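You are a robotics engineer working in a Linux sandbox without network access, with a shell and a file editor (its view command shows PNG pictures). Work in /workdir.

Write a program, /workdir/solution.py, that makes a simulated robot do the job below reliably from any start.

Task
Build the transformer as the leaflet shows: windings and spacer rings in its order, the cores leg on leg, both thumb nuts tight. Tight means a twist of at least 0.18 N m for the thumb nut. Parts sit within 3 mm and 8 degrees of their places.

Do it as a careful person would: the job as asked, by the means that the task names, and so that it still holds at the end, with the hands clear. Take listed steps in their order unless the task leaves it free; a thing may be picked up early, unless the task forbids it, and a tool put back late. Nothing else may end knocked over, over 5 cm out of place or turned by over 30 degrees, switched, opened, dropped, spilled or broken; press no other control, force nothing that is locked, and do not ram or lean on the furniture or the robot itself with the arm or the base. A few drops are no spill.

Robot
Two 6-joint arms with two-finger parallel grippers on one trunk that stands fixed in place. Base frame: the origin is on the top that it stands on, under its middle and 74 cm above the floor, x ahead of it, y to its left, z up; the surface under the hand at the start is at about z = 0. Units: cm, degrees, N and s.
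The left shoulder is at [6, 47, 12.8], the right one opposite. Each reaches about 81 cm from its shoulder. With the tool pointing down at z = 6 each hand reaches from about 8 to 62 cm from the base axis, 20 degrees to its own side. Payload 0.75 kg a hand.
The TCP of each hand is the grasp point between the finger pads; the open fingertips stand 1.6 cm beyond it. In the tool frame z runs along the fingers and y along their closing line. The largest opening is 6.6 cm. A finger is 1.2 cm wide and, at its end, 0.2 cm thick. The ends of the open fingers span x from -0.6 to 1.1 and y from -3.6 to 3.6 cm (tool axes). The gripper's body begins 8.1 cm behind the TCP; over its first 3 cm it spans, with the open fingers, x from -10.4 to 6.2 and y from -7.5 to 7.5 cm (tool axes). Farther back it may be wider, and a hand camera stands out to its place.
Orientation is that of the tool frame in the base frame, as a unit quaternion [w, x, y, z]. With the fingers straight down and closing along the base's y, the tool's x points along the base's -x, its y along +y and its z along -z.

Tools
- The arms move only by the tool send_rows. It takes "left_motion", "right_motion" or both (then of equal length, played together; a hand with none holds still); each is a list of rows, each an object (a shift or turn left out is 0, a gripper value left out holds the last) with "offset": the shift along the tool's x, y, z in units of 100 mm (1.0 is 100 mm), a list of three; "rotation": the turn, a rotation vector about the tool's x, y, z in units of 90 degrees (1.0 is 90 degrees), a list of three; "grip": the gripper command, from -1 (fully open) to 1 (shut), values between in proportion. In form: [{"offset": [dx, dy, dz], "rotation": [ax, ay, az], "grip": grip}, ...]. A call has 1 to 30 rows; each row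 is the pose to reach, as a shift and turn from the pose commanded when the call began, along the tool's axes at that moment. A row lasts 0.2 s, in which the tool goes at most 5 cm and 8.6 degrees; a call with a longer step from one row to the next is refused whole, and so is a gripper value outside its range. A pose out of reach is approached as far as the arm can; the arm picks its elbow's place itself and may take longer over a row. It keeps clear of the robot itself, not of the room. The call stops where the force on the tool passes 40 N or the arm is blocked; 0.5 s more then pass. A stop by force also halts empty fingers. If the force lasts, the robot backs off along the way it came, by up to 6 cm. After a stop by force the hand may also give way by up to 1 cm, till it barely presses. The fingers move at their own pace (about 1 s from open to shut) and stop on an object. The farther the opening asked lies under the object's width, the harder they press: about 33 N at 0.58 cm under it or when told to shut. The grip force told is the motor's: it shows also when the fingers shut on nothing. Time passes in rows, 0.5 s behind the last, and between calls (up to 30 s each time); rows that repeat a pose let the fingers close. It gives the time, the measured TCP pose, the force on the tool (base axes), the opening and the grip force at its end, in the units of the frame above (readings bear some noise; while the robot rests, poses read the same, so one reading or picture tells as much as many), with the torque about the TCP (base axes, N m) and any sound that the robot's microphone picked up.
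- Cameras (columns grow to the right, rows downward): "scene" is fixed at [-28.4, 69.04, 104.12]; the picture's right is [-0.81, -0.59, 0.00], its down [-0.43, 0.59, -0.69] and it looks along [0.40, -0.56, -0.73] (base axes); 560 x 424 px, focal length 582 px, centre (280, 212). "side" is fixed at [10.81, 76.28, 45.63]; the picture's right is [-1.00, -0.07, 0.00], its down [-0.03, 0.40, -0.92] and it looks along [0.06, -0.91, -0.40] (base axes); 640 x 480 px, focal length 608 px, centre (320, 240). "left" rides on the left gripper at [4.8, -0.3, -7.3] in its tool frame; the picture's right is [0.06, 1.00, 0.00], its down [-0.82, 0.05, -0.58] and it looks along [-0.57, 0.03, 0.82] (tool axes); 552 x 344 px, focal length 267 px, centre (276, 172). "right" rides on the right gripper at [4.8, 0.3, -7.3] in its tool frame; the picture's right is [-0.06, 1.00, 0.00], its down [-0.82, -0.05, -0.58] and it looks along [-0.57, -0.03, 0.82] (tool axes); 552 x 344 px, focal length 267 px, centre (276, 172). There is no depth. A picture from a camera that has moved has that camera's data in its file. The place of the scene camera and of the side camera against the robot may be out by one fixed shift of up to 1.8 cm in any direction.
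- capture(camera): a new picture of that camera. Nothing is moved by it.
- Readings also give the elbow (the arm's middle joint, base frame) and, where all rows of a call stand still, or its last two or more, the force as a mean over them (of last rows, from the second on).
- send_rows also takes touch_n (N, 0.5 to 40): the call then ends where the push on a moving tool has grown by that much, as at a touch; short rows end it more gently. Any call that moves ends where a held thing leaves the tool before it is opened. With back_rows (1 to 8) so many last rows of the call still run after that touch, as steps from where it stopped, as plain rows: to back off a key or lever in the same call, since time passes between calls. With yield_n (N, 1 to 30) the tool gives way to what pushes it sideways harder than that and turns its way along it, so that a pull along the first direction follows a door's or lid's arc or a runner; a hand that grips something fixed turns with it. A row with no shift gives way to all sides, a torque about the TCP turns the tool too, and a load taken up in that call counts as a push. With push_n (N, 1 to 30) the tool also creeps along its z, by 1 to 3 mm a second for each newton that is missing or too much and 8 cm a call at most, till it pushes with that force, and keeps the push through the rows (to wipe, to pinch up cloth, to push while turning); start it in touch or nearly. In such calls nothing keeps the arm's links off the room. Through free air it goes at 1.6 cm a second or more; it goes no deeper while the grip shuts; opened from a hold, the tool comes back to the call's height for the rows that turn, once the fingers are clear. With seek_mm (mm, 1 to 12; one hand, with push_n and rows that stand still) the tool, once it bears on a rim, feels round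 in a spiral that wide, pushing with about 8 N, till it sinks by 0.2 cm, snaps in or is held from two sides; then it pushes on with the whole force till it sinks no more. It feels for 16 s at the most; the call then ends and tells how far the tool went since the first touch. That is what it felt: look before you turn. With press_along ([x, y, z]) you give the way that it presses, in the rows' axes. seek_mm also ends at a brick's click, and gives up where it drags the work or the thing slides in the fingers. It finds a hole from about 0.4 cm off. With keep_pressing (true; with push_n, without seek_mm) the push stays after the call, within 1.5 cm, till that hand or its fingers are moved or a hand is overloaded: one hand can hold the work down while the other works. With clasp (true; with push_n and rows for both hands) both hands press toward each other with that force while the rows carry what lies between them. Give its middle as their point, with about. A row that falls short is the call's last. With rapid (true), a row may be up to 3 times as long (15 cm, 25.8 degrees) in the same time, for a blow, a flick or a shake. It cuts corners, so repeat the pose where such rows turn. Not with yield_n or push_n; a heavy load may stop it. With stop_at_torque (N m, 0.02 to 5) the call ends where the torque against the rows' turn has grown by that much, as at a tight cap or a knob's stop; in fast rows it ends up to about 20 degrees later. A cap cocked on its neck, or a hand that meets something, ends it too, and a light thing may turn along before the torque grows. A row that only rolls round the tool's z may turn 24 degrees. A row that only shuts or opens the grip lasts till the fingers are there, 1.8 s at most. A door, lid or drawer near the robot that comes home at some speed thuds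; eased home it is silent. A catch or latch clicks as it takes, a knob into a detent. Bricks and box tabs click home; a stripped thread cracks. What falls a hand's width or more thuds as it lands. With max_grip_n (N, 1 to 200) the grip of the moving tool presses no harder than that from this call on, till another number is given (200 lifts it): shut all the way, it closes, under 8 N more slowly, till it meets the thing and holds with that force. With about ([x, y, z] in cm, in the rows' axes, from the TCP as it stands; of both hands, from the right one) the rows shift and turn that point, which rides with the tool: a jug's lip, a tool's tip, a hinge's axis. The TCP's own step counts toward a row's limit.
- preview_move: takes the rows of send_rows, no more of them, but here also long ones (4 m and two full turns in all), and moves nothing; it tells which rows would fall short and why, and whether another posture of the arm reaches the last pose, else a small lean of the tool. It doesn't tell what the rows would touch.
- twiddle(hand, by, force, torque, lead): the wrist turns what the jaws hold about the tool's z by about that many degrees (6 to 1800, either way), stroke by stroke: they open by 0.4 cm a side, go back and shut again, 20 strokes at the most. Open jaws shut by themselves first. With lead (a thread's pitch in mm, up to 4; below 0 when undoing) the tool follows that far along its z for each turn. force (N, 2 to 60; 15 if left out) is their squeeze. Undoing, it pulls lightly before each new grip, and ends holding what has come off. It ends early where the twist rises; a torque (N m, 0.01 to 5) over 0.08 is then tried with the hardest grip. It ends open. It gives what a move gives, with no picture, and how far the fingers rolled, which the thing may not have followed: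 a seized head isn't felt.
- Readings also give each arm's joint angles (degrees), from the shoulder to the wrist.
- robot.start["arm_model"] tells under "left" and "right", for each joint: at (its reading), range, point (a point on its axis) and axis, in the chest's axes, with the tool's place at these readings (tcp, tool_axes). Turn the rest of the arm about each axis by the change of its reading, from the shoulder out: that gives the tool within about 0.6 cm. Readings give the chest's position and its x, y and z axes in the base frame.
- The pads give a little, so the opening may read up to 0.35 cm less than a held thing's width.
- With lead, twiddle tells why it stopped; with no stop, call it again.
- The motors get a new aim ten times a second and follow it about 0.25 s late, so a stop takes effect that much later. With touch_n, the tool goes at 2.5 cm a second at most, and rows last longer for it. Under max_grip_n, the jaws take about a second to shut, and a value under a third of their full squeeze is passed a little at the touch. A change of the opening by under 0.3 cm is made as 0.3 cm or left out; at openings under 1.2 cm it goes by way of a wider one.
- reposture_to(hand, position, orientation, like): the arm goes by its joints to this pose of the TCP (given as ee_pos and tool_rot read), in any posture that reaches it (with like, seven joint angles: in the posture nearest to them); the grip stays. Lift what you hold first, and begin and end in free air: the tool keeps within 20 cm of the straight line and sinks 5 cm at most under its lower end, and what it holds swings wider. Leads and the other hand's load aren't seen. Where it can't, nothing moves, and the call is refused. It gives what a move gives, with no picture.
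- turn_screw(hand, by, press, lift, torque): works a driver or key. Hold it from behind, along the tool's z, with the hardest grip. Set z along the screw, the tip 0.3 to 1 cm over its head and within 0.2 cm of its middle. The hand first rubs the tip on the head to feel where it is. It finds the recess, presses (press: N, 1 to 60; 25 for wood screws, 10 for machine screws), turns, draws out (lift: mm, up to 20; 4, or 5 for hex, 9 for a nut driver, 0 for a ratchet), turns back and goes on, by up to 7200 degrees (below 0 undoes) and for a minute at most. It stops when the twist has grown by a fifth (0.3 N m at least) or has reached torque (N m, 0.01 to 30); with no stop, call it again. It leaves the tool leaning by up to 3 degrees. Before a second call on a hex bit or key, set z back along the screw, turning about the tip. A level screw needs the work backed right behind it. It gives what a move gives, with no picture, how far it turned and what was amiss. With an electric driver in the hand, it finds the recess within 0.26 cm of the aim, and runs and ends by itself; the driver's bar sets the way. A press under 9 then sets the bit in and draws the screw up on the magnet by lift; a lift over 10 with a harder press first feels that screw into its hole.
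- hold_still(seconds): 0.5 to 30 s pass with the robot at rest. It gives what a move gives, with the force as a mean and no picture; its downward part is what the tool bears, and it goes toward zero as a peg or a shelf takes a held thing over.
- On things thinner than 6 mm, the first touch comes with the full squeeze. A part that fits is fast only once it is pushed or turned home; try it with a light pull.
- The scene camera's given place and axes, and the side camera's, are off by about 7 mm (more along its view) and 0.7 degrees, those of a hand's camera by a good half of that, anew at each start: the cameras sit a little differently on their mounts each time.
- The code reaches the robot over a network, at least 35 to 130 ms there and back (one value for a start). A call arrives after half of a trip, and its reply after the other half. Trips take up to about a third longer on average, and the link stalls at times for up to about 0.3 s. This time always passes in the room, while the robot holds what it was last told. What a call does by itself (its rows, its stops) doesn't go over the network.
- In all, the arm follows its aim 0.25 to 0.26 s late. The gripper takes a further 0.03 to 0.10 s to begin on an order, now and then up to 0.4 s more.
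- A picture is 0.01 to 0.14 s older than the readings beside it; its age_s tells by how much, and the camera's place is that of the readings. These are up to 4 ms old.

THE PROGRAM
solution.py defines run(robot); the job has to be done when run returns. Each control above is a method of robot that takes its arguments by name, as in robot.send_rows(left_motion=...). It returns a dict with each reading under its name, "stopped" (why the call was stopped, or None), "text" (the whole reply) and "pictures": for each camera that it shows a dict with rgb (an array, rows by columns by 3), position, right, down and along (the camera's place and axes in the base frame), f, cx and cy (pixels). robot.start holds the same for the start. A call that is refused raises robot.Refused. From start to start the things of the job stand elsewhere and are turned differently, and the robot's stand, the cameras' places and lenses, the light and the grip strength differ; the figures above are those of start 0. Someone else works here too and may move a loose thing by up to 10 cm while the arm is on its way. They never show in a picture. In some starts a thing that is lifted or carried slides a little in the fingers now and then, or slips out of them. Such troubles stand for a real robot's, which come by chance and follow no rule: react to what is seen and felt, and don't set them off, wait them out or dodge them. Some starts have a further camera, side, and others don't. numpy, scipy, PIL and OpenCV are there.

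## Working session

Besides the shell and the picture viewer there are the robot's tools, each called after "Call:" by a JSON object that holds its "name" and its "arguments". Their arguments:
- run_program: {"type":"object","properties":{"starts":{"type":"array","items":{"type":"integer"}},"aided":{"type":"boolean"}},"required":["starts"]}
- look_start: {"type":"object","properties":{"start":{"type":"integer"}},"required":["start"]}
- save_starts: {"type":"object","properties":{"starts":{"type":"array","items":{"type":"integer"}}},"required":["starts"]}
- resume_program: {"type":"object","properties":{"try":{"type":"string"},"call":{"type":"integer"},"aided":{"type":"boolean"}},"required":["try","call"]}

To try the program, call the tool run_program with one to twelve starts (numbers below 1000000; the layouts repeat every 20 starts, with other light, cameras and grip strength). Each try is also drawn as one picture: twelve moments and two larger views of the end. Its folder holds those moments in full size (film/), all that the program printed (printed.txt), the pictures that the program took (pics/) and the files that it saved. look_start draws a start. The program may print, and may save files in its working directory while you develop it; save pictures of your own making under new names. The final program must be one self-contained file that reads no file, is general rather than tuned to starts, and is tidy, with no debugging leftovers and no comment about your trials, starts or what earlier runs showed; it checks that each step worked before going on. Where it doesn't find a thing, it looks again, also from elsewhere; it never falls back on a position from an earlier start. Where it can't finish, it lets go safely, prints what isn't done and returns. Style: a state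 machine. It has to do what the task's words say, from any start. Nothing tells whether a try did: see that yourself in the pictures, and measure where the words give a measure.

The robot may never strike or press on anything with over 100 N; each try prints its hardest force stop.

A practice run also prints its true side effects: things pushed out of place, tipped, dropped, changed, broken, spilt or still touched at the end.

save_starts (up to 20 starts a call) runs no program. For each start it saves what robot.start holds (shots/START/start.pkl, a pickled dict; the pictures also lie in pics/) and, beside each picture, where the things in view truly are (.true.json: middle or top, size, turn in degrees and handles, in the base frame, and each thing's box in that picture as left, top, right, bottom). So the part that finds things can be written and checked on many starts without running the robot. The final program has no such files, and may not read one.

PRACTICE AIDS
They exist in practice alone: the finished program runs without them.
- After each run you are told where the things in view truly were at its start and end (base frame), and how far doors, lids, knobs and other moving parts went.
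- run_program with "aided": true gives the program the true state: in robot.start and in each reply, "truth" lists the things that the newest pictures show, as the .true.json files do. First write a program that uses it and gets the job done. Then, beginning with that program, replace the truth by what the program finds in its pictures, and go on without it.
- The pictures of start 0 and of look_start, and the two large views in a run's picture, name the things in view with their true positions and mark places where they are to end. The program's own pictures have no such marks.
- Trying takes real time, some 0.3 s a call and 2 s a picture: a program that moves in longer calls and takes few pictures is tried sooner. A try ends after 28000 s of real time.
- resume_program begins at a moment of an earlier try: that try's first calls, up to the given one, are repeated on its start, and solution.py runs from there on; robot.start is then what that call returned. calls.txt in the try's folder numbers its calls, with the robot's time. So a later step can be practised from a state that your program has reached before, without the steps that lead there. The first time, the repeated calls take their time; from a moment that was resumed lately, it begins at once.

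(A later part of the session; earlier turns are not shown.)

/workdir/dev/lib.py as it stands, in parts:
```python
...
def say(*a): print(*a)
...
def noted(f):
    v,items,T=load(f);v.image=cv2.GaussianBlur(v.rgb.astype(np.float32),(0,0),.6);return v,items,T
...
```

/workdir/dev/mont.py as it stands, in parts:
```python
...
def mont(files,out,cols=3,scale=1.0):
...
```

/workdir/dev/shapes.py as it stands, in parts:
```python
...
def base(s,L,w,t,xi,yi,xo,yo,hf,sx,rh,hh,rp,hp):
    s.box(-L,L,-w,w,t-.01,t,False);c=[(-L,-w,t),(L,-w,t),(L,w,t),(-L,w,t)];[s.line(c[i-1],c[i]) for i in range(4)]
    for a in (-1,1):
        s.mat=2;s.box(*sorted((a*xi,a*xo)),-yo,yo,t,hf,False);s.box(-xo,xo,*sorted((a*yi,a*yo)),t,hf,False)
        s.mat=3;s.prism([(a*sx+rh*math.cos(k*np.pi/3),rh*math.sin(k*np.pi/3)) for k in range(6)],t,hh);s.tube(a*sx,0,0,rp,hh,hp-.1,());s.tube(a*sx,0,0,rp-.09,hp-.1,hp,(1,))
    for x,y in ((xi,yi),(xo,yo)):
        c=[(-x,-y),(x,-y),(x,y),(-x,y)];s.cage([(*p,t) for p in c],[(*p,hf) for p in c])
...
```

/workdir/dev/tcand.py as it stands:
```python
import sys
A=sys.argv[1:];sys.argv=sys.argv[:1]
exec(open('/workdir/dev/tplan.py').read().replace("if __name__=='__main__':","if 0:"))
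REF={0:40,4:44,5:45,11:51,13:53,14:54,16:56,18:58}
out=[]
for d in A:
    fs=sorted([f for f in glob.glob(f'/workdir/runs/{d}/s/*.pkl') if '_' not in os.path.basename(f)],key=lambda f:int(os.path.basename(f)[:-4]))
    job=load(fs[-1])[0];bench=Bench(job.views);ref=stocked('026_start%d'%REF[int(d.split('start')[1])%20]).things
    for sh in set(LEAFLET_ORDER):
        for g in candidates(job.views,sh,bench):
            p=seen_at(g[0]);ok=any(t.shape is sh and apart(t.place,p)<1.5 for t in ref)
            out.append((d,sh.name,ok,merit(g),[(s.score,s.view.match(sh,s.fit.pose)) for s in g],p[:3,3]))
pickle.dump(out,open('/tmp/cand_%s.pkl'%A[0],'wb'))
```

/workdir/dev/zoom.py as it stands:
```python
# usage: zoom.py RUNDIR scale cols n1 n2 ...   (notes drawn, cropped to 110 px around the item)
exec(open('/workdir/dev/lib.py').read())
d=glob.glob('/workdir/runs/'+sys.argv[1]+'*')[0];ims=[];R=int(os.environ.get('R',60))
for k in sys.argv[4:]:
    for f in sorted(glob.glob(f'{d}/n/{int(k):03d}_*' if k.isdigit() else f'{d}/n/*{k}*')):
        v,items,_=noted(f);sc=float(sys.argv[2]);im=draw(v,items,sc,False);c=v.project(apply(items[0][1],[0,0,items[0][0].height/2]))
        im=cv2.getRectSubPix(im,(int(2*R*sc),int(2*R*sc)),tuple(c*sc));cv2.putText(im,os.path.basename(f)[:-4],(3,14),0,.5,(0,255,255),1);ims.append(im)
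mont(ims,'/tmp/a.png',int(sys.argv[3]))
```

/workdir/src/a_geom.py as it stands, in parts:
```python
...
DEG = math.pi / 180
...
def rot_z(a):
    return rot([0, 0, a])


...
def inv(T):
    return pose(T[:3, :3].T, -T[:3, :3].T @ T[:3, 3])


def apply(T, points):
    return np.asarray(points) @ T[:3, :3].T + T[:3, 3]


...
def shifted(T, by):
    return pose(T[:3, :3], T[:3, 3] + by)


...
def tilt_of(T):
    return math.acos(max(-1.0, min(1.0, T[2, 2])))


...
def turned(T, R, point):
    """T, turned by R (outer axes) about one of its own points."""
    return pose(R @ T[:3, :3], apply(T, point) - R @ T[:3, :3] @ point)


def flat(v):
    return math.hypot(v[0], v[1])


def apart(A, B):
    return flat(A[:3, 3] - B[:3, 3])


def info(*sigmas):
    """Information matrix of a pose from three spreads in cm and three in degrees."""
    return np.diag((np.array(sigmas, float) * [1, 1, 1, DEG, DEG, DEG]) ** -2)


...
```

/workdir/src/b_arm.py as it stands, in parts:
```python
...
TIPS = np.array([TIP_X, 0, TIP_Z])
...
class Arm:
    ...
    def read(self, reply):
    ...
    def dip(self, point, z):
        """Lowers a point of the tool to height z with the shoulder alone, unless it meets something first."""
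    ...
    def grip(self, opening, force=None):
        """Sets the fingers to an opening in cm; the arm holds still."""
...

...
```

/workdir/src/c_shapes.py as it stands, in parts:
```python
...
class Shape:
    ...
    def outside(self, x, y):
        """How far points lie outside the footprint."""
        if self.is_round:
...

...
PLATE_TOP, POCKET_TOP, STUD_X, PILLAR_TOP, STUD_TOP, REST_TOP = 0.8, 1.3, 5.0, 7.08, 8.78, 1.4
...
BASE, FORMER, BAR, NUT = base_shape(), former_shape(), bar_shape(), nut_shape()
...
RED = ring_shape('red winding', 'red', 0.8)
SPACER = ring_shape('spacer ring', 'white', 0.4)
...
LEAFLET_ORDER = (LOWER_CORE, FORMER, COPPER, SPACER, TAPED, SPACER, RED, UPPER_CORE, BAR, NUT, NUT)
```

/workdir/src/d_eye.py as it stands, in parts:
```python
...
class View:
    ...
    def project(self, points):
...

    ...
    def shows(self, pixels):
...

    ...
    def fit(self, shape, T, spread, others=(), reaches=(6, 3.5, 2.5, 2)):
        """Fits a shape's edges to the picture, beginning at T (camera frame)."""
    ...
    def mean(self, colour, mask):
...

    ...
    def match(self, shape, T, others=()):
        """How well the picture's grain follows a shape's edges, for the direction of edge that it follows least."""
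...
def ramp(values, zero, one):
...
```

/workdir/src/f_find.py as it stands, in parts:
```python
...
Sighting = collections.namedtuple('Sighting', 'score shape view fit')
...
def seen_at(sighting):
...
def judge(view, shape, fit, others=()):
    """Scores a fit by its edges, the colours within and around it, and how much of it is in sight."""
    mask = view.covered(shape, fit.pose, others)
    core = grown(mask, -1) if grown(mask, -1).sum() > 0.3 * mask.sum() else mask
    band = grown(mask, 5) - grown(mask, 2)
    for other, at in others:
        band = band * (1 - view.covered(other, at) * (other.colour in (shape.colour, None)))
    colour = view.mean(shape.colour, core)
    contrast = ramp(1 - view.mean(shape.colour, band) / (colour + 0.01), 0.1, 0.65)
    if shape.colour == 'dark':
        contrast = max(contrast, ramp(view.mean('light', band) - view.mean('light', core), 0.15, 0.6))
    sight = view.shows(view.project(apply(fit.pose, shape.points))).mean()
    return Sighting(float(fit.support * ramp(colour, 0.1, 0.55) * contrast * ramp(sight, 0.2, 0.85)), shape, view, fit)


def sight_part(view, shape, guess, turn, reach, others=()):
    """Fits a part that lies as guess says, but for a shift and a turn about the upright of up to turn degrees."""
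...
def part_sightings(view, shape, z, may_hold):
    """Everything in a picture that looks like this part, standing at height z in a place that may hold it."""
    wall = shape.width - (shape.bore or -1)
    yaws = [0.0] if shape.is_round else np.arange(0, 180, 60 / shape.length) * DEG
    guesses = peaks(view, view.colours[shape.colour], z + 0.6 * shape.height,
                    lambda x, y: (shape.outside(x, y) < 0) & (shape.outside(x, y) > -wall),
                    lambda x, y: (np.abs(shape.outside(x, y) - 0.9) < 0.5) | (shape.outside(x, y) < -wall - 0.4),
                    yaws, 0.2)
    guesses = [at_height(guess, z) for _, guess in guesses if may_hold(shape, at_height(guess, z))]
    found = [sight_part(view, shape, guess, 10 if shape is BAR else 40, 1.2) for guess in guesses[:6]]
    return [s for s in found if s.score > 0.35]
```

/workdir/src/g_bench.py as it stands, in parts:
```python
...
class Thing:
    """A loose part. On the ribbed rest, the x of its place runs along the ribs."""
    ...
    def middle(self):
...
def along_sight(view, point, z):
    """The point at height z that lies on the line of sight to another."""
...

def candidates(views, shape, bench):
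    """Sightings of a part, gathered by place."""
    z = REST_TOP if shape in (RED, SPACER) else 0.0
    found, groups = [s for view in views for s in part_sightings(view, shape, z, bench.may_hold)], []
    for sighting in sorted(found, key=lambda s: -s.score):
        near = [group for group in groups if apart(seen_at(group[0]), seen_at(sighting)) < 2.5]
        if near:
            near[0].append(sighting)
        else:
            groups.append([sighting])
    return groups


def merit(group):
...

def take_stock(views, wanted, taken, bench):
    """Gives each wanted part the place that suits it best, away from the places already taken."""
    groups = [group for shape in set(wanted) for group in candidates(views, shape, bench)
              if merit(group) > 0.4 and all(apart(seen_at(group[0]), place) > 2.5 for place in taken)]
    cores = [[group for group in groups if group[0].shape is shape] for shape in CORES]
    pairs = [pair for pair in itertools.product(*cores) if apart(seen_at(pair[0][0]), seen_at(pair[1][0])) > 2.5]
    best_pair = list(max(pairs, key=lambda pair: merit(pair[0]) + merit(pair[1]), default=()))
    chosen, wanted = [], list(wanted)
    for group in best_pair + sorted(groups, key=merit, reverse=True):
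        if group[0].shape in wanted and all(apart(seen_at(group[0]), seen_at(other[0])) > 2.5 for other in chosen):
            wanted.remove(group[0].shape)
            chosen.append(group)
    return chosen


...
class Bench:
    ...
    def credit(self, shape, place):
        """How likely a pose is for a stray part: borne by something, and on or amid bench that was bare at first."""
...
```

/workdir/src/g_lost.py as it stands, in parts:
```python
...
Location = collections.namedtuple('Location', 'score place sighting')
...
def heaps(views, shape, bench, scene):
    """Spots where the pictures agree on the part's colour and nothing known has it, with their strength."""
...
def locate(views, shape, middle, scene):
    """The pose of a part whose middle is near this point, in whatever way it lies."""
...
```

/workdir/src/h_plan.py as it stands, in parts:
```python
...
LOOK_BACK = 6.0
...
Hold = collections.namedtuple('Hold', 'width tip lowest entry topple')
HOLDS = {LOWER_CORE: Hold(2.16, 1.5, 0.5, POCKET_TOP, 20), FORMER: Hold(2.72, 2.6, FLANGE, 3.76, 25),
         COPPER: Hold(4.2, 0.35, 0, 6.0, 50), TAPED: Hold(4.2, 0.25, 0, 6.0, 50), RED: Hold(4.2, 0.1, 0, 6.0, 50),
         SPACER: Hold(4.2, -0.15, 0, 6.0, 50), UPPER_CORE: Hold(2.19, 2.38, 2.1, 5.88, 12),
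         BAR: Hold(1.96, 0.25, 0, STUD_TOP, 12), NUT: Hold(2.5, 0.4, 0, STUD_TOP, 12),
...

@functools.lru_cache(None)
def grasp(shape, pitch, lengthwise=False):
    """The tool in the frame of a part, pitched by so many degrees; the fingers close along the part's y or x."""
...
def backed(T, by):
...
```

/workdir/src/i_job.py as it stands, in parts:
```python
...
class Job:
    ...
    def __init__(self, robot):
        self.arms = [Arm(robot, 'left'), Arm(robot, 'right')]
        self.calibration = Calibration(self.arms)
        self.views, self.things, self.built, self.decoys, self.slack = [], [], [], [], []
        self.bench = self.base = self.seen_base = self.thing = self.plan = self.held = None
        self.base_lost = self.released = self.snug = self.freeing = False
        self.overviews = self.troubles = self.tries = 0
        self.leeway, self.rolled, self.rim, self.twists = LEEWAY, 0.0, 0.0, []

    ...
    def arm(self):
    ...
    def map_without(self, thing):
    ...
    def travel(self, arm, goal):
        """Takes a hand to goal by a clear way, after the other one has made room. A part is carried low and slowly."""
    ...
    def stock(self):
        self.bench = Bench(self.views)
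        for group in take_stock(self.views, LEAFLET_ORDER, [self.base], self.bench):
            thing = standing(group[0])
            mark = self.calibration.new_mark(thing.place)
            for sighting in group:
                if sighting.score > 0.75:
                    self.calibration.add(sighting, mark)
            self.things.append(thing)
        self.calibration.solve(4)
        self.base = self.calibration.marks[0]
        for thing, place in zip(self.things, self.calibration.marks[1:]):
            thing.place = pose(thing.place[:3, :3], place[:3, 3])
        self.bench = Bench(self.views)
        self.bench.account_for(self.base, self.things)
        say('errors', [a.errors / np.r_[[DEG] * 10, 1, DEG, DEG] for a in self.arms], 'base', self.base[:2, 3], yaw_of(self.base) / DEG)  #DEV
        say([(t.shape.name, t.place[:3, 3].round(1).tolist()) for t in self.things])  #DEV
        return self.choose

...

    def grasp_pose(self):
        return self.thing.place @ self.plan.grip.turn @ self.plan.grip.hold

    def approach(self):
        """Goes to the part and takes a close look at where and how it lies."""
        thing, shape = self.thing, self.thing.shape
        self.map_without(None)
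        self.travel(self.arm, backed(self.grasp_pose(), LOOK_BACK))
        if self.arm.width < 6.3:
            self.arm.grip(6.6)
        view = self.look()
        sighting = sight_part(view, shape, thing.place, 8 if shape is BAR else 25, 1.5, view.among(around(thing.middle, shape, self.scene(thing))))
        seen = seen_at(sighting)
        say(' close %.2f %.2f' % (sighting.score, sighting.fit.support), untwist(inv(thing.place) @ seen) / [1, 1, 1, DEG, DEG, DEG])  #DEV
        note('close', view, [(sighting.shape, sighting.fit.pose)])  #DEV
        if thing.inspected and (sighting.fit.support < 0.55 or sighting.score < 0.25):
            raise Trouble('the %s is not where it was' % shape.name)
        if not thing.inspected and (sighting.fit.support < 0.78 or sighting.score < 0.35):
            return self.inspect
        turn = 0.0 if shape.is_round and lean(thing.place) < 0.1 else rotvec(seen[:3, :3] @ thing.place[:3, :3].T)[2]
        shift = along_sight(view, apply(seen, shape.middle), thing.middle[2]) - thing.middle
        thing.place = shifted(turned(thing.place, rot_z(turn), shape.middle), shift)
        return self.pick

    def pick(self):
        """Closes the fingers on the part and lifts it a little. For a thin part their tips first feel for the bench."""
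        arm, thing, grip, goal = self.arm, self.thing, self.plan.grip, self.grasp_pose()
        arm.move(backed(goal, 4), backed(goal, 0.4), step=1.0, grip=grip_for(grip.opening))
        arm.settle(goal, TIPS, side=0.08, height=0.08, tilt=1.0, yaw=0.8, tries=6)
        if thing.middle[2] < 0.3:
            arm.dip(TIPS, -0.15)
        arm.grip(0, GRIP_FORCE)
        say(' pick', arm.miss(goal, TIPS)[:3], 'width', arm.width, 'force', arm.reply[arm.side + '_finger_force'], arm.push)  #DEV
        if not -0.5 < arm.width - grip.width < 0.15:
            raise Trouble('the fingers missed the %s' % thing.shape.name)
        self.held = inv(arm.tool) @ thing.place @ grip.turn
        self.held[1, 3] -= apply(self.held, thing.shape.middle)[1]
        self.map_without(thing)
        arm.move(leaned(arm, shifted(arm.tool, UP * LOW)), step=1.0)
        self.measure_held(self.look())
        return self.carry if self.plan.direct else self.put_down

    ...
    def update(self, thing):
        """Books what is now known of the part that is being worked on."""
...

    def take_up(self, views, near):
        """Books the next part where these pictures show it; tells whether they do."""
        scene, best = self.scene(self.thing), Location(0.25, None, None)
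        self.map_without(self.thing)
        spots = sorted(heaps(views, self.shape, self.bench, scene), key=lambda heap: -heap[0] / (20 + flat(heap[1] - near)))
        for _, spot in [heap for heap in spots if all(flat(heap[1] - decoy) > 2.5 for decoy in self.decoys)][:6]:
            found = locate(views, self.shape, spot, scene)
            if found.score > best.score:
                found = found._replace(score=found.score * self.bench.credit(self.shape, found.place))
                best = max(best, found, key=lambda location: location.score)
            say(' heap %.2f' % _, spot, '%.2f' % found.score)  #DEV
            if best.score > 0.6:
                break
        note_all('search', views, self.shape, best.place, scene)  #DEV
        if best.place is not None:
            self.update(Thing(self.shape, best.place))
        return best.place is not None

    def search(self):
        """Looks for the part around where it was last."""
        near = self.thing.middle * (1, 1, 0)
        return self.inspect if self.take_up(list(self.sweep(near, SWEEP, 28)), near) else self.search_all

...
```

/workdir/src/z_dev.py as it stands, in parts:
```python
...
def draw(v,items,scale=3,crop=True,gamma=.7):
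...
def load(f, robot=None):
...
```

```bash
cd /workdir && export OMP_NUM_THREADS=1; python3 - <<'E'
p='src/f_find.py';s=open(p).read()
s=s.replace('''    return Sighting(float(fit.support * ramp(colour, 0.1, 0.55) * contrast * ramp(sight, 0.2, 0.85)), shape, view, fit)
''','''    edges = fit.support * ramp(view.match(shape, fit.pose, others), -0.05, 0.55)
    return Sighting(float(edges * ramp(colour, 0.1, 0.55) * contrast * ramp(sight, 0.2, 0.85)), shape, view, fit)
''').replace("    return [s for s in found if s.score > 0.35]","    return [s for s in found if s.score > 0.3]")
open(p,'w').write(s)
E
cat > dev/tclose.py <<'E'
exec(open('/workdir/dev/lib.py').read())
R={}
for f in sorted(glob.glob('/workdir/runs/02[67]_*/n/*close.pkl')):
    try: v,items,_=noted(f);sh,T=items[0];fit=view_fit=v.fit(sh,T,info(.05,.05,.05,.3,.3,.3),reaches=(2,))
    except Exception as e: continue
    R.setdefault(sh.name,[]).append((round(judge(v,sh,fit).score,2),round(fit.support,2),round(v.match(sh,fit.pose),2),f[14:17]+f[23:25]+'/'+os.path.basename(f)[:3]))
for k,x in R.items(): print(k,len(x),sorted(x)[:6])
E
python3 dev/tclose.py; cat dev/tlost.py; grep -v "^   s " runs/027_start71/log.txt | awk '/PLAN spacer/{f++} f>=1' | cut -c1-140 | head -60
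```

```text
lower core 38 [(0.44, np.float64(0.6), 0.39, '02645/050'), (0.44, np.float64(0.67), 0.34, '02645/026'), (0.46, np.float64(0.64), 0.38, '02645/038'), (0.47, np.float64(0.63), 0.39, '02645/034'), (0.48, np.float64(0.68), 0.37, '02645/046'), (0.48, np.float64(0.7), 0.36, '02645/042')]
coil former 14 [(0.0, np.float64(0.14), 0.01, '02765/012'), (0.93, np.float64(0.93), 0.65, '02656/010'), (0.93, np.float64(0.93), 0.67, '02640/010'), (0.94, np.float64(0.94), 0.62, '02776/010'), (0.94, np.float64(0.94), 0.75, '02653/012'), (0.96, np.float64(0.96), 0.68, '02774/010')]
copper winding 16 [(0.64, np.float64(0.64), 0.84, '02653/021'), (0.68, np.float64(0.68), 0.8, '02765/030'), (0.69, np.float64(0.69), 0.89, '02773/023'), (0.73, np.float64(0.73), 0.89, '02773/021'), (0.75, np.float64(0.75), 0.8, '02765/028'), (0.82, np.float64(0.82), 0.86, '02656/019')]
spacer ring 26 [(0.0, np.float64(0.66), -0.21, '02771/078'), (0.55, np.float64(0.82), 0.93, '02658/054'), (0.63, np.float64(0.87), 0.94, '02765/039'), (0.71, np.float64(0.85), 0.94, '02765/057'), (0.73, np.float64(0.85), 0.93, '02778/032'), (0.74, np.float64(0.92), 0.94, '02656/046')]
taped winding 19 [(0.0, np.float64(0.45), 0.04, '02644/078'), (0.0, np.float64(0.47), 0.03, '02644/074'), (0.0, np.float64(0.48), 0.05, '02644/062'), (0.0, np.float64(0.49), 0.03, '02644/066'), (0.01, np.float64(0.39), 0.08, '02644/070'), (0.85, np.float64(0.85), 0.91, '02644/042')]
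red winding 10 [(0.77, np.float64(0.77), 0.79, '02653/057'), (0.83, np.float64(0.83), 0.74, '02658/063'), (0.84, np.float64(0.84), 0.76, '02778/059'), (0.84, np.float64(0.84), 0.78, '02760/071'), (0.86, np.float64(0.86), 0.76, '02776/059'), (0.87, np.float64(0.87), 0.82, '02773/059')]
upper core 20 [(0.24, np.float64(0.98), 0.43, '02760/082'), (0.25, np.float64(0.95), 0.47, '02760/080'), (0.33, np.float64(0.96), 0.64, '02774/066'), (0.33, np.float64(0.99), 0.6, '02774/064'), (0.43, np.float64(1.0), 0.6, '02653/082'), (0.44, np.float64(0.96), 0.63, '02653/098')]
clamp bar 11 [(0.0, np.float64(0.79), -0.23, '02774/075'), (0.17, np.float64(0.66), 0.15, '02774/083'), (0.2, np.float64(0.66), 0.17, '02774/094'), (0.62, np.float64(0.91), 0.52, '02658/081'), (0.62, np.float64(0.94), 0.5, '02776/077'), (0.68, np.float64(0.97), 0.57, '02773/077')]
thumb nut 39 [(0.0, np.float64(0.26), 0.0, '02658/229'), (0.0, np.float64(0.31), 0.03, '02658/183'), (0.67, np.float64(0.67), 0.71, '02658/124'), (0.71, np.float64(0.71), 0.74, '02658/131'), (0.77, np.float64(0.77), 0.88, '02776/179'), (0.85, np.float64(0.85), 0.86, '02776/150')]
import sys
A=sys.argv[1:];sys.argv=sys.argv[:1]
src=open('/workdir/dev/tplan.py').read().replace("if __name__=='__main__':","if 0:");exec(src)
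def case(d,snap,ns,near=None):
    global Plan,Grip
    P,G=Plan,Grip;Plan=Grip=type('Old',(tuple,),{'__new__':lambda c,*a:tuple.__new__(c,a)})
    job=upgrade(load(glob.glob(f'/workdir/runs/{d}/s/{snap}*')[0])[0]);Plan,Grip=P,G;views=[];seenq=set()
    for k in ns:
        v,_,T=noted(glob.glob(f'/workdir/runs/{d}/n/{k:03d}_*')[0])
        if tuple(v.q) not in seenq: seenq.add(tuple(v.q));views.append(v)
    if job.thing is None or job.thing.shape is not job.shape: job.thing=None
    sh=job.shape;print(d,sh.name,len(views),'views');t0=time.process_time()
    scene=job.scene(job.thing);job.map_without(job.thing)
    H=sorted(heaps(views,sh,job.bench,scene),key=lambda h:-h[0]);print(' heaps %.1fs'%(time.process_time()-t0),[(round(float(h[0]),2),h[1].round(1).tolist()) for h in H[:6]])
    best=None
    for h,spot in H[:3]:
        t0=time.process_time();L=locate(views,sh,spot,scene)
        if L.place is not None: print('  ',spot,'score %.2f credit %.2f'%(L.score,job.bench.credit(sh,L.place)),apply(L.place,sh.middle),'tilt %.0f low %.2f'%(tilt_of(L.place)/DEG,sh.lowest(L.place)),'%.1fs'%(time.process_time()-t0))
        else: print('  ',spot,'nothing %.1fs'%(time.process_time()-t0))
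        if L.place is not None and (best is None or L.score>best.score): best=L
    ims=[]
    if best:
        for v in views:
            im=draw(v,[(sh,inv(v.camera)@best.place)],4)
            if im.shape[0]<400 and im.shape[1]<460: ims.append(im)
        job.update(Thing(sh,best.place));t0=time.process_time()
        for it in range(4):
            p=job.plan_for(job.thing)
            if p is NO_PLAN: print('   NO PLAN');break
            print('   plan %.1fs'%(time.process_time()-t0),p.grip.arm.side,'cost %.1f pitch %.0f'%(p.cost,pitch_of(p.grip.hold)/DEG),p.direct,p.grip.width,'pick lean %.0f'%(lean(job.thing.place@p.grip.turn@p.grip.hold)/DEG),'landing',p.landing[:3,3],'tilt %.0f tool lean %.0f'%(tilt_of(p.landing)/DEG,lean(p.landing@p.grip.hold)/DEG))
            if p.direct: break
            job.update(Thing(sh,p.landing if tilt_of(p.landing)>60*DEG else levelled(p.landing)));t0=time.process_time()
    return ims[:5]
ims=case('026_start45','97_',range(9,26))+case('026_start44',A[0],range(48,67))+case('026_start58',A[1],range(121,125))
mont(ims,'/tmp/a.png',5)
PLAN spacer ring left cost 1.4 pitch -10 tilt 0 True 6.4 [29.73 -9.61  1.6 ] [ 6.9  23.2   3.17] 0
[133] approach
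 close 0.79 0.93 [ 0.02 -0.18 -0.18 -0.07  0.58  3.61]
[135] pick
 pick [ 0.01 -0.03 -0.32] width 0.0 force 19.6 -1.2
TROUBLE the fingers missed the spacer ring
[138] recover
[140] search
 heap 0.24 [48.6 14.2  0.9] 0.61
[147] inspect
 lies 0.58 [47.19 18.6   2.06] tilt 72 low -0.28 False
[154] choose
PLAN spacer ring left cost 2.9 pitch 20 tilt 0 True 6.4 [ 26.15 -15.87   1.6 ] [ 6.9  23.2   3.17] 0
[154] approach
 close 0.77 0.98 [-0.07 -0.17 -0.11 -0.09  0.11  7.86]
[157] pick
 pick [-0.07 -0.01  0.05] width 3.97 force 21.1 -0.4
 held 1.00 88 [-0.27  0.   -0.4   0.07 -0.22 -0.02]
[163] carry
 held 0.86 88 [ 0.01 -0.   -0.   -0.26  0.43  0.  ]
 base 0.91 247 [ 0.02  0.01 -0.   -0.35  0.19  0.21]
[167] aim
 held 0.86 88 [-0.    0.    0.01 -0.08  0.19 -0.  ]
 base 0.90 223 [ 0.01 -0.    0.01 -0.34  0.6  -0.03]
 both [-0.12 -0.02  0.55] 1.1
 settled True [-0.01  0.02  0.01  0.03  0.07 -0.08] hover 0.52
[171] enter
 dipped 0.5
 held 0.87 88 [ 0.04 -0.01 -0.01 -0.02 -0.83 -0.01]
 base 0.86 254 [-0.   -0.02 -0.03 -0.28  0.22 -0.04]
 both [ 0.05 -0.   -0.39] 0.4
[173] lower
 lowered [-0.06 -0.04 -0.04 -0.48  0.21 -0.  ] 5.0
[176] check
 base 0.94 281 [-0.03  0.01  0.02 -0.21  0.36 -0.14]
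 check spacer ring 0.85 54 col 1.00 [ 0.07 -0.03  0.08  0.05  0.22  0.  ]
 check coil former 0.98 44 col 0.87 [ 0.   -0.01  0.02 -0.13  0.07  0.  ]
[179] choose
PLAN taped winding left cost 0.0 pitch 0 tilt 0 True 6.4 [28.65 22.19  0.55] [ 6.9  23.19  3.57] 0
[179] approach
 close 0.93 0.93 [ 0.14 -0.05  0.09 -0.26 -0.53  3.93]
[181] pick
 pick [-0.08  0.07  0.01] width 4.09 force 19.1 0.4
 held 0.95 97 [-0.1   0.01  0.21  0.32 -0.83  0.  ]
[186] carry
 held 0.99 96 [ 0.    0.01 -0.    0.43  0.36  0.  ]
 base 0.98 170 [-0.01 -0.02 -0.01 -0.31  0.1   0.19]
[189] aim
 held 0.95 98 [ 0.   -0.01 -0.01 -0.56  0.08 -0.  ]
 base 0.94 168 [ 0.01 -0.01  0.02 -0.31  0.12 -0.07]
 both [-0.07  0.    0.33] 1.1
 settled True [ 0.   -0.03  0.03  0.22 -0.27  0.08] hover 0.33
[191] enter
 dipped 0.7
 held 0.94 99 [-0.    0.   -0.02  0.03  0.31 -0.  ]
 base 0.90 186 [-0.01 -0.01 -0.02 -0.33  0.34  0.01]
 both [ 0.12 -0.   -0.32] 1.2
[193] lower
 lowered [-0.14 -0.04 -0.1  -0.03  0.06 -0.18] 2.1
[195] check
```

```bash
cd /workdir && export OMP_NUM_THREADS=1; awk '/PLAN spacer/{f++} f==1' runs/027_start71/log.txt | cut -c1-140 | head -14; R=110 python3 dev/zoom.py 027_start60 1.5 2 80 82; cp /tmp/a.png /tmp/b.png; R=110 python3 dev/zoom.py 027_start74 1.5 2 64 66; python3 -c "
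import cv2,numpy as np
cv2.imwrite('/tmp/a.png',np.hstack([cv2.imread('/tmp/b.png'),cv2.imread('/tmp/a.png')]))"
```

```text
PLAN spacer ring left cost 1.4 pitch -10 tilt 0 True 6.4 [29.73 -9.61  1.6 ] [ 6.9  23.2   3.17] 0
[133] approach
 close 0.79 0.93 [ 0.02 -0.18 -0.18 -0.07  0.58  3.61]
[135] pick
   s [-0.01 -0.08 -0.21 -0.62 -0.14 -0.2 ] [ 0.    0.    0.41  0.   -0.61  0.  ]
 pick [ 0.01 -0.03 -0.32] width 0.0 force 19.6 -1.2
TROUBLE the fingers missed the spacer ring
[138] recover
[140] search
 heap 0.24 [48.6 14.2  0.9] 0.61
[147] inspect
 lies 0.58 [47.19 18.6   2.06] tilt 72 low -0.28 False
[154] choose
```

View /tmp/a.png

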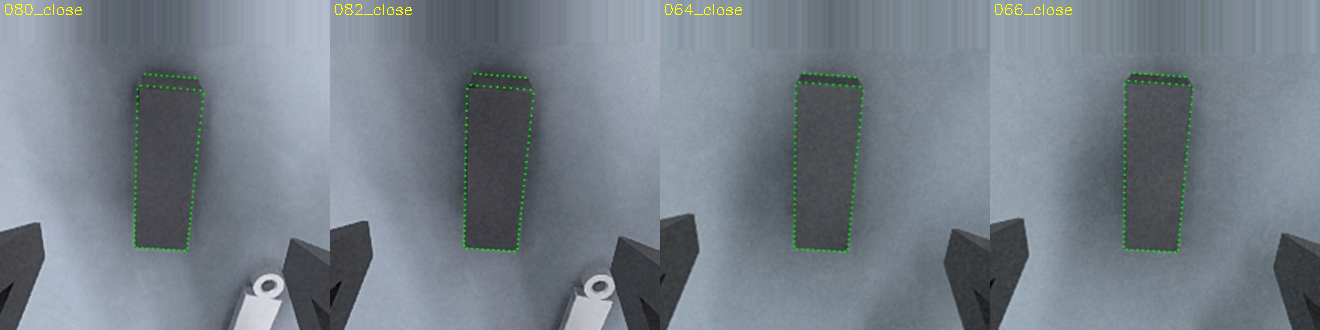

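```bash
cd /workdir && python3 - <<'E'
import re,glob,numpy as np
R={}
for f in glob.glob('runs/027_*/log.txt'):
    cur=None
    for l in open(f):
        v=lambda: [float(x) for x in l[l.index('[')+1:l.index(']')].split()]
        if l.startswith('PLAN'): name=' '.join(l.split()[1:3]);pitch=float(re.search(r'pitch (\S+)',l)[1]);cur={}
        elif cur is not None and l.startswith(' close'): cur['c']=v()[2]
        elif cur is not None and l.startswith(' pick'): cur['p']=v()[2]
        elif cur is not None and l.startswith(' held') and 'p' in cur:
            R.setdefault(name,[]).append((cur['c'],cur['p'],v()[2]));cur=None
for k,x in R.items():
    x=np.array(x);A=np.c_[x[:,0],np.ones(len(x))];b=np.linalg.lstsq(A,x[:,2],rcond=None)[0]
    print('%-15s'%k,len(x),'held mean %.2f sd %.2f min %.2f max %.2f'%(x[:,2].mean(),x[:,2].std(),x[:,2].min(),x[:,2].max()),'close mean %.2f sd %.2f'%(x[:,0].mean(),x[:,0].std()),'fit',b.round(2),'res %.2f'%(x[:,2]-A@b).std(),'diff mean %.2f sd %.2f'%((x[:,2]-x[:,0]).mean(),(x[:,2]-x[:,0]).std()),'pickmiss %.2f %.2f'%(x[:,1].mean(),x[:,1].std()))
E
```

```text
lower core      13 held mean 0.03 sd 0.11 min -0.23 max 0.18 close mean 0.05 sd 0.14 fit [ 0.72 -0.01] res 0.04 diff mean -0.03 sd 0.06 pickmiss 0.03 0.05
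coil former     8 held mean -0.04 sd 0.16 min -0.35 max 0.20 close mean 0.07 sd 0.13 fit [ 1.04 -0.11] res 0.09 diff mean -0.11 sd 0.09 pickmiss 0.03 0.05
copper winding  8 held mean -0.12 sd 0.14 min -0.45 max 0.03 close mean -0.11 sd 0.07 fit [1.78 0.09] res 0.07 diff mean -0.00 sd 0.09 pickmiss 0.01 0.08
spacer ring     15 held mean -0.01 sd 0.12 min -0.40 max 0.17 close mean 0.03 sd 0.05 fit [ 2.02 -0.07] res 0.05 diff mean -0.04 sd 0.08 pickmiss 0.01 0.06
taped winding   8 held mean 0.01 sd 0.16 min -0.22 max 0.21 close mean 0.01 sd 0.12 fit [0.97 0.  ] res 0.10 diff mean 0.00 sd 0.10 pickmiss 0.05 0.06
red winding     7 held mean 0.01 sd 0.12 min -0.10 max 0.27 close mean 0.01 sd 0.07 fit [ 1.36 -0.01] res 0.07 diff mean -0.01 sd 0.08 pickmiss 0.04 0.06
upper core      7 held mean -0.04 sd 0.14 min -0.33 max 0.11 close mean 0.00 sd 0.14 fit [ 0.93 -0.04] res 0.05 diff mean -0.04 sd 0.05 pickmiss 0.06 0.07
clamp bar       6 held mean 0.04 sd 0.07 min -0.08 max 0.14 close mean 0.10 sd 0.06 fit [ 1.01 -0.06] res 0.04 diff mean -0.06 sd 0.04 pickmiss 0.00 0.05
thumb nut       25 held mean 0.08 sd 0.11 min -0.31 max 0.22 close mean 0.05 sd 0.08 fit [0.91 0.03] res 0.09 diff mean 0.03 sd 0.09 pickmiss 0.01 0.08
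```

```bash
cd /workdir && export OMP_NUM_THREADS=1; python3 - <<'E'
p='src/f_find.py';s=open(p).read()
s=s.replace('''    sight = view.shows(view.project(apply(fit.pose, shape.points))).mean()
    edges = fit.support * ramp(view.match(shape, fit.pose, others), -0.05, 0.55)
    return Sighting(float(edges * ramp(colour, 0.1, 0.55) * contrast * ramp(sight, 0.2, 0.85)), shape, view, fit)
''','''    sight = view.shows(view.project(apply(fit.pose, shape.points))).mean()
    edges = fit.support * ramp(view.match(shape, fit.pose, others), -0.05, 0.55)
    contrast = max(contrast, 0.7 * ramp(edges, 0.55, 0.8))
    return Sighting(float(edges * ramp(colour, 0.1, 0.55) * contrast * ramp(sight, 0.2, 0.85)), shape, view, fit)
''')
open(p,'w').write(s)
p='src/h_plan.py';s=open(p).read()
s=s.replace("RED: Hold(4.2, 0.1, 0, 6.0, 50)","RED: Hold(4.2, 0.0, 0, 6.0, 50)").replace("SPACER: Hold(4.2, -0.15,","SPACER: Hold(4.2, -0.3,")
open(p,'w').write(s)
p='src/i_job.py';s=open(p).read()
s=s.replace('''    def grasp_pose(self):
        return self.thing.place @ self.plan.grip.turn @ self.plan.grip.hold

''','')
s=s.replace("self.travel(self.arm, backed(self.grasp_pose(), LOOK_BACK))","self.travel(self.arm, backed(thing.place @ self.plan.grip.turn @ self.plan.grip.hold, LOOK_BACK))")
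s=s.replace('''        shift = along_sight(view, apply(seen, shape.middle), thing.middle[2]) - thing.middle
        thing.place = shifted(turned(thing.place, rot_z(turn), shape.middle), shift)
        return self.pick
''','''        middle, level = apply(seen, shape.middle), thing.middle[2]
        thing.place, self.seen_thing = [
            shifted(turned(thing.place, rot_z(turn), shape.middle), along_sight(view, middle, z) - thing.middle)
            for z in (level, np.clip(middle[2], level - 0.45, level + 0.45))]
        return self.pick
''')
s=s.replace('''        arm, thing, grip, goal = self.arm, self.thing, self.plan.grip, self.grasp_pose()
''','''        arm, thing, grip = self.arm, self.thing, self.plan.grip
        goal = self.seen_thing @ grip.turn @ grip.hold
''')
s=s.replace("arm.dip(TIPS, -0.15)","arm.dip(TIPS, self.seen_thing[2, 3] - 0.15)")
s=s.replace("self.held = inv(arm.tool) @ thing.place @ grip.turn","self.held = inv(arm.tool) @ self.seen_thing @ grip.turn")
s=s.replace("self.bench = self.base = self.seen_base = self.thing = self.plan = self.held = None","self.bench = self.base = self.seen_base = self.thing = self.seen_thing = self.plan = self.held = None")
a=s.index("    def take_up(");b=s.index("    def search(self)")
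s=s[:a]+'''    def take_up(self, views, near):
        """Books the next part where these pictures show it; tells whether they do."""
        shape, scene, best = self.shape, self.scene(self.thing), Location(0.25, None, None)
        self.map_without(self.thing)
        done = self.decoys + [apply(place, other.middle) for other, place in scene if other.colour == shape.colour]
        for spot in likely_spots(views, shape, self.bench, scene, near, done)[:8]:
            found = locate(views, shape, spot, scene)
            if found.score > best.score:
                found = found._replace(score=found.score * self.bench.credit(shape, found.place))
                best = max(best, found, key=lambda location: location.score)
            say(' heap', spot, '%.2f' % found.score)  #DEV
            if best.score > 0.7:
                break
        note_all('search', views, shape, best.place, scene)  #DEV
        if best.place is not None:
            self.update(Thing(shape, best.place))
        return best.place is not None

'''+s[b:]
open(p,'w').write(s)

p='src/g_lost.py';s=open(p).read()
s=s.replace('''@functools.lru_cache(None)
def orientations''','''def likely_spots(views, shape, bench, scene, near, done):
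    """Where to try a lost part's middle: where it seems to stand upright, then where its colour heaps up."""
    groups = [group for z in (0.0, REST_TOP)[:1 + shape.is_round] for group in candidates(views, shape, z, bench)]
    spots = [apply(seen_at(group[0]), shape.middle) for group in sorted(groups, key=merit, reverse=True) if merit(group) > 0.5]
    spots += [spot for _, spot in sorted(heaps(views, shape, bench, scene), key=lambda heap: -heap[0] / (20 + flat(heap[1] - near)))]
    fresh = []
    for spot in spots:
        if all(np.linalg.norm((spot - other) * (1, 1, 0.7)) > 1.5 for other in done + fresh):
            fresh.append(spot)
    return fresh


@functools.lru_cache(None)
def orientations''')
open(p,'w').write(s)
p='src/g_bench.py';s=open(p).read()
s=s.replace('''def candidates(views, shape, bench):
    """Sightings of a part, gathered by place."""
    z = REST_TOP if shape in (RED, SPACER) else 0.0
''','''def candidates(views, shape, z, bench):
    """Sightings of a part that stands at height z, gathered by place."""
''')
s=s.replace('''def take_stock(views, wanted, taken, bench):
    """Gives each wanted part the place that suits it best, away from the places already taken."""
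    groups = [group for shape in set(wanted) for group in candidates(views, shape, bench)
              if merit(group) > 0.4 and all(apart(seen_at(group[0]), place) > 2.5 for place in taken)]
''','''def take_stock(views, base, bench):
    """Gives each part of the leaflet the place that suits it best."""
    groups = [group for shape in set(LEAFLET_ORDER) for group in candidates(views, shape, REST_TOP * (shape in (RED, SPACER)), bench)
              if merit(group) > 0.4 and BASE.outside(*(inv(base) @ seen_at(group[0]))[:2, 3]) > 0.5]
''').replace("chosen, wanted = [], list(wanted)","chosen, wanted = [], list(LEAFLET_ORDER)")
open(p,'w').write(s)
p='src/i_job.py';s=open(p).read()
s=s.replace("take_stock(self.views, LEAFLET_ORDER, [self.base], self.bench)","take_stock(self.views, self.base, self.bench)")
open(p,'w').write(s)
E
sed -i 's/candidates(job.views,sh,bench)/candidates(job.views,sh,REST_TOP*(sh in (RED,SPACER)),bench)/' dev/tcand.py
cat > dev/tsearch.py <<'E'
# usage: tsearch.py RUN/NNN ...  re-runs take_up / locate on .all notes, with the job snapshot just before
exec(open('/workdir/dev/lib.py').read())
def note_all(*a): pass
ims=[]
for arg in sys.argv[1:]:
    d,k=arg.split('/');d=glob.glob('/workdir/runs/'+d+'*')[0];f=glob.glob(f'{d}/n/{int(k):03d}_*.all')[0]
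    V,sh,place,scene,_=load(f)
    for v in V: v.image=cv2.GaussianBlur(v.rgb.astype(np.float32),(0,0),.6)
    ss=[s for s in glob.glob(d+'/s/*_*.pkl') if os.path.getmtime(s)<=os.path.getmtime(f)]
    jobs=[load(s)[0] for s in sorted(glob.glob(d+'/s/*_*.pkl'),key=lambda s:int(os.path.basename(s).split('_')[0]))]
    nb=sum(1 for s,p in scene if apart(p,scene[0][1])<5.2)-1
    job=[j for j in jobs if len(j.built)<len(LEAFLET_ORDER) and j.shape is sh and len(j.built)==nb][0]
    job.scene=lambda w:scene;job.base=scene[0][1];job.thing=job.thing if job.thing is not None and job.thing.shape is sh else None;job.map_without(None);t0=time.process_time()
    print(arg,sh.name,len(V),'views; was',None if place is None else (apply(place,sh.middle),round(tilt_of(place)/DEG)))
    if 'search' in f:
        ok=job.take_up(V,job.base[:3,3] if job.thing is None else job.thing.middle);P=job.thing.place if ok else None
    else:
        L=locate(V,sh,apply(place,sh.middle) if place is not None else job.thing.middle,scene);P=L.place;print('  score %.2f'%L.score)
    print('  ->',None if P is None else (apply(P,sh.middle),round(tilt_of(P)/DEG)),'%.0fs'%(time.process_time()-t0))
    if P is not None:
        ims+=[im for v in V for im in [draw(v,[(sh,inv(v.camera)@P)],3)] if im.shape[0]<400 and im.shape[1]<460][:2]
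if ims: mont(ims,'/tmp/a.png',6)
E
ls runs/027_*/n/*.all | sed 's/runs.027_start//;s/\/n//;s/.all//' | tr '\n' ' '
```

```text
60/006_search 60/010_inspect 60/016_inspect 60/081_inspect 60/275_search 60/279_inspect 64/027_search 64/031_inspect 64/148_search 64/149_inspect 65/013_inspect 65/014_search 65/018_inspect 65/029_inspect 71/033_search 71/034_inspect 71/053_search 71/054_inspect 71/055_search 71/056_inspect 71/057_search 71/058_inspect 71/059_search 71/060_inspect 71/061_search 71/062_inspect 71/063_search 71/064_inspect 71/065_search 71/066_inspect 71/067_search 71/068_search 71/069_inspect 71/070_search 71/071_inspect 71/072_search 71/073_inspect 71/074_search 71/075_inspect 71/076_search 71/077_inspect 73/022_inspect 74/065_inspect 74/076_search 74/077_inspect 74/078_search 74/082_inspect 74/084_search 74/088_inspect 74/089_search 74/093_inspect 74/095_search 74/099_inspect 74/100_search 74/101_inspect 74/102_search 74/106_inspect 74/107_search 74/108_inspect 74/109_search 74/110_inspect 74/111_search 74/112_inspect 74/113_search 74/114_inspect 74/115_search 74/119_inspect 76/170_search 76/171_search 76/172_inspect 76/174_search 76/175_inspect 76/177_search 76/178_inspect 78/003_search 78/004_inspect 
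```

```bash
cd /workdir && export OMP_NUM_THREADS=1; (python3 dev/tsearch.py 027_start71/33 027_start71/53 027_start71/34 027_start60/6 027_start60/10 027_start64/27 027_start64/148 027_start65/14 027_start78/3 027_start78/4 > /tmp/h1.txt 2>&1 & python3 dev/tsearch.py 027_start74/76 027_start74/78 027_start74/77 027_start74/82 027_start76/170 027_start76/171 027_start76/174 027_start76/177 027_start74/65 027_start60/81 027_start65/29 > /tmp/h2.txt 2>&1; wait); cat /tmp/h1.txt /tmp/h2.txt | sed 's/array//g;s/  */ /g' | cut -c1-130
```

```text
027_start71/33 spacer ring 3 views; was (([46.72, 16.05, 1.68]), 61)
 heap [29.75 -9.59 1.64] 1.00
 -> (([29.71, -9.62, 1.72]), 10) 1s
027_start71/53 spacer ring 3 views; was (([47.32, 25.35, 2.28]), 70)
 heap [49.6 27. 0.9] 0.00
 heap [48.4 11.8 0.9] 0.05
 heap [55.2 38.8 0.9] 0.00
 heap [46.6 -4.6 0.9] 0.14
 heap [56.4 -5. 0.9] 0.14
 heap [33.8 -3.4 0.9] 0.00
 heap [34.4 2.8 0.9] 0.00
 heap [27.8 7.6 0.9] 0.00
 -> None 3s
027_start71/34 spacer ring 3 views; was (([47.19, 18.6 , 1.78]), 72)
 score 0.00
 -> None 1s
027_start60/6 lower core 3 views; was (([23.49, -4.23, 2.02]), 92)
 heap [22.6 -3.6 0.9] 0.59
 heap [ 3.6 -3. 0.9] 0.00
 heap [23.4 20.2 0.9] 0.07
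 heap [ 37.6 -19.4 0.9] 0.00
 heap [ 36.8 -10.8 0.9] 0.38
 heap [-2.8 4.8 0.9] 0.25
 heap [29.8 5.6 0.9] 0.00
 heap [50.8 -2.8 0.9] 0.09
 -> (([23.35, -3.9 , 1.13]), 89) 17s
027_start60/10 lower core 3 views; was (([23.35, -3.92, 1.13]), 90)
 score 0.68
 -> (([23.35, -3.92, 1.12]), 90) 4s
027_start64/27 copper winding 3 views; was (([16.03, 3.8 , 2.48]), 18)
 heap [15.94 3.89 2.05] 0.94
 -> (([16. , 3.88, 2.41]), 7) 1s
027_start64/148 thumb nut 3 views; was (([ 17.14, -10.81, 0.15]), 14)
 heap [ 17.25 -10.92 0.58] 0.83
 -> (([ 17.13, -10.82, 0.83]), 17) 1s
027_start65/14 coil former 3 views; was (([28.54, -4.95, 2. ]), 2)
 heap [28.52 -4.98 2.01] 0.96
 -> (([28.58, -4.89, 2.2 ]), 0) 3s
027_start78/3 lower core 3 views; was (([18.19, 29.7 , 1.53]), 4)
 heap [18.02 29.63 1.78] 0.61
 heap [30.2 -1.6 0.9] 0.00
 heap [35.2 0.6 2.5] 0.49
 heap [27.8 7.6 0.9] 0.00
 heap [19.4 28.8 0.9] 0.43
 heap [4.6 0. 0.9] 0.00
 heap [41.2 44.8 0.9] 0.43
 heap [18.4 11.2 0.9] 0.00
 -> (([18.03, 29.75, 1.54]), 0) 18s
027_start78/4 lower core 3 views; was (([18.04, 29.82, 1.92]), 0)
 score 0.47
 -> (([18.04, 29.82, 1.92]), 1) 3s
027_start74/76 clamp bar 3 views; was (([ 32.08, -18.43, 1.18]), 22)
 heap [ 42.6 -12.8 0.9] 0.20
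 heap [31. -5.6 0.9] 0.24
 heap [35.4 -3.2 0.9] 0.04
 heap [25.8 2. 2.5] 0.00
 heap [ 12.8 -14. 0.9] 0.12
 heap [ 28. -18.4 0.9] 0.13
 heap [ 32. -18.2 0.9] 0.06
 heap [ 35.8 -17.8 0.9] 0.00
 -> None 18s
027_start74/78 clamp bar 3 views; was (([27.81, -4. , 5.94]), 15)
 heap [35.4 -3.2 0.9] 0.06
 heap [ 42.6 -12.8 0.9] 0.21
 heap [31.2 -5.8 0.9] 0.16
 heap [25.6 2. 2.5] 0.00
 heap [ 27.8 -18.6 0.9] 0.47
 heap [ 14. -12.6 0.9] 0.42
 heap [ 28.2 -23.4 0.9] 0.00
 heap [ 11.6 -15.4 0.9] 0.40
 -> (([ 31.89, -18.18, 2.12]), 85) 18s
027_start74/77 clamp bar 3 views; was (([ 32. , -18.68, 1.56]), 90)
 score 0.00
 -> (([ 32.05, -18.12, 1.6 ]), 105) 3s
027_start74/82 clamp bar 3 views; was (([27.33, -4.03, 5.34]), 16)
 score 0.15
 -> (([26.09, -2.99, 6.3 ]), 90) 4s
027_start76/170 thumb nut 3 views; was None
 heap [32.2 -5.2 0.9] 0.00
 heap [ 9.8 -5.8 0.9] 0.25
 -> None 1s
027_start76/171 thumb nut 14 views; was (([ 9.53, -5.21, 0.79]), 15)
 heap [ 9.94 -4.25 2.01] 0.84
 -> (([ 9.58, -5.16, 0.74]), 8) 2s
027_start76/174 thumb nut 3 views; was (([ 9.56, -5.11, 0.68]), 12)
 heap [ 9.76 -5.41 2.11] 0.46
 heap [32.2 -5.2 0.9] 0.00
 -> (([ 9.56, -5.16, 0.8 ]), 14) 1s
027_start76/177 thumb nut 3 views; was (([ 9.56, -5.12, 0.65]), 14)
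 heap [ 9.74 -5.4 2.06] 0.34
 heap [32.2 -5.2 0.9] 0.00
 -> (([ 9.58, -5.14, 0.81]), 14) 1s
027_start74/65 upper core 3 views; was (([23.4 , 24.31, 1.48]), 0)
 score 0.82
 -> (([23.4 , 24.31, 1.48]), 0) 3s
027_start60/81 upper core 3 views; was (([11.94, 25.45, 1.52]), 0)
 score 0.76
 -> (([11.94, 25.45, 1.52]), 0) 3s
027_start65/29 copper winding 3 views; was (([17.33, 0.48, 0.59]), 1)
 score 0.89
 -> (([17.33, 0.48, 0.59]), 1) 1s
```

```bash
cd /workdir && export OMP_NUM_THREADS=1; sed -n 676,740p runs/027_start76/log.txt | grep -v "^   s " | cut -c1-150 | head -50; grep -n "search_all" -A12 runs/027_start74/log.txt | head -20 | cut -c1-100
```

```text
PLAN thumb nut right cost 2.0 pitch 0 tilt 0 True 4.7 [ 9.56 -5.31  0.65] [36.12 -5.46  7.98] 0
[602] approach
 close 0.87 0.87 [ 0.04  0.08  0.16 -0.05  0.04  0.16]
[605] pick
   ? ["right hand out of reach, approached as far as the arm can: row 2 (row 2: the arm would meet the robot's body; short by 0.3 cm and 1.0 degrees)"
   ! right  None ["right hand out of reach, approached as far as the arm can: row 2 (row 2: the arm would meet the robot's body; short by 0.3 cm and 1
TROUBLE the right arm was stopped while settling
[607] recover
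[609] search
 heap 0.41 [32.2 -5.2  0.9] 0.00
 heap 0.08 [ 9.8 -5.8  0.9] 0.25
[616] search_all
 heap 0.34 [ 9.6 -5.4  0.9] 0.88
[648] inspect
 lies 0.92 [ 9.52 -5.23  0.65] tilt 4 low 0.08 False
[654] choose
PLAN thumb nut right cost 2.0 pitch 0 tilt 0 True 4.7 [ 9.52 -5.23  0.65] [36.12 -5.46  7.98] 0
[654] approach
 close 0.87 0.87 [ 0.1  -0.01  0.25  0.01  0.04 -0.02]
[656] pick
   ? ["right hand out of reach, approached as far as the arm can: row 2 (row 2: the arm would meet the robot's body; short by 0.3 cm and 1.0 degrees)"
   ! right  None ["right hand out of reach, approached as far as the arm can: row 2 (row 2: the arm would meet the robot's body; short by 0.3 cm and 1
TROUBLE the right arm was stopped while settling
[658] recover
[660] search
 heap 0.41 [32.2 -5.2  0.9] 0.00
 heap 0.10 [ 9.8 -5.8  0.9] 0.46
[667] inspect
 lies 0.93 [ 9.59 -5.22  0.65] tilt 3 low 0.08 False
[673] choose
PLAN thumb nut right cost 2.0 pitch 0 tilt 0 True 4.7 [ 9.59 -5.22  0.65] [36.12 -5.46  7.98] 0
[673] approach
 close 0.88 0.88 [ 0.01 -0.02  0.16 -0.04  0.01  0.02]
[675] pick
   ? ["right hand out of reach, approached as far as the arm can: row 1 (row 1: the arm would meet the robot's body; short by 0.4 cm and 2.0 degrees)"
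   ! right  None ["right hand out of reach, approached as far as the arm can: row 1 (row 1: the arm would meet the robot's body; short by 0.4 cm and 2
TROUBLE the right arm was stopped while settling
[677] recover
[679] search
 heap 0.41 [32.2 -5.2  0.9] 0.00
 heap 0.09 [ 9.8 -5.8  0.9] 0.35
[686] inspect
 lies 0.93 [ 9.56 -5.21  0.65] tilt 3 low 0.00 False
[692] choose
PLAN thumb nut right cost 2.0 pitch 0 tilt 0 True 4.7 [ 9.56 -5.21  0.65] [36.12 -5.46  7.98] 0
[692] approach
 close 0.75 0.75 [0.08 0.04 0.1  0.07 0.01 0.14]
[694] pick
 pick [ 0.05  0.03 -0.09] width 2.49 force 19.3 4.3
 held 0.97 45 [-0.12 -0.01  0.21 -0.17 -0.91  0.  ]
```

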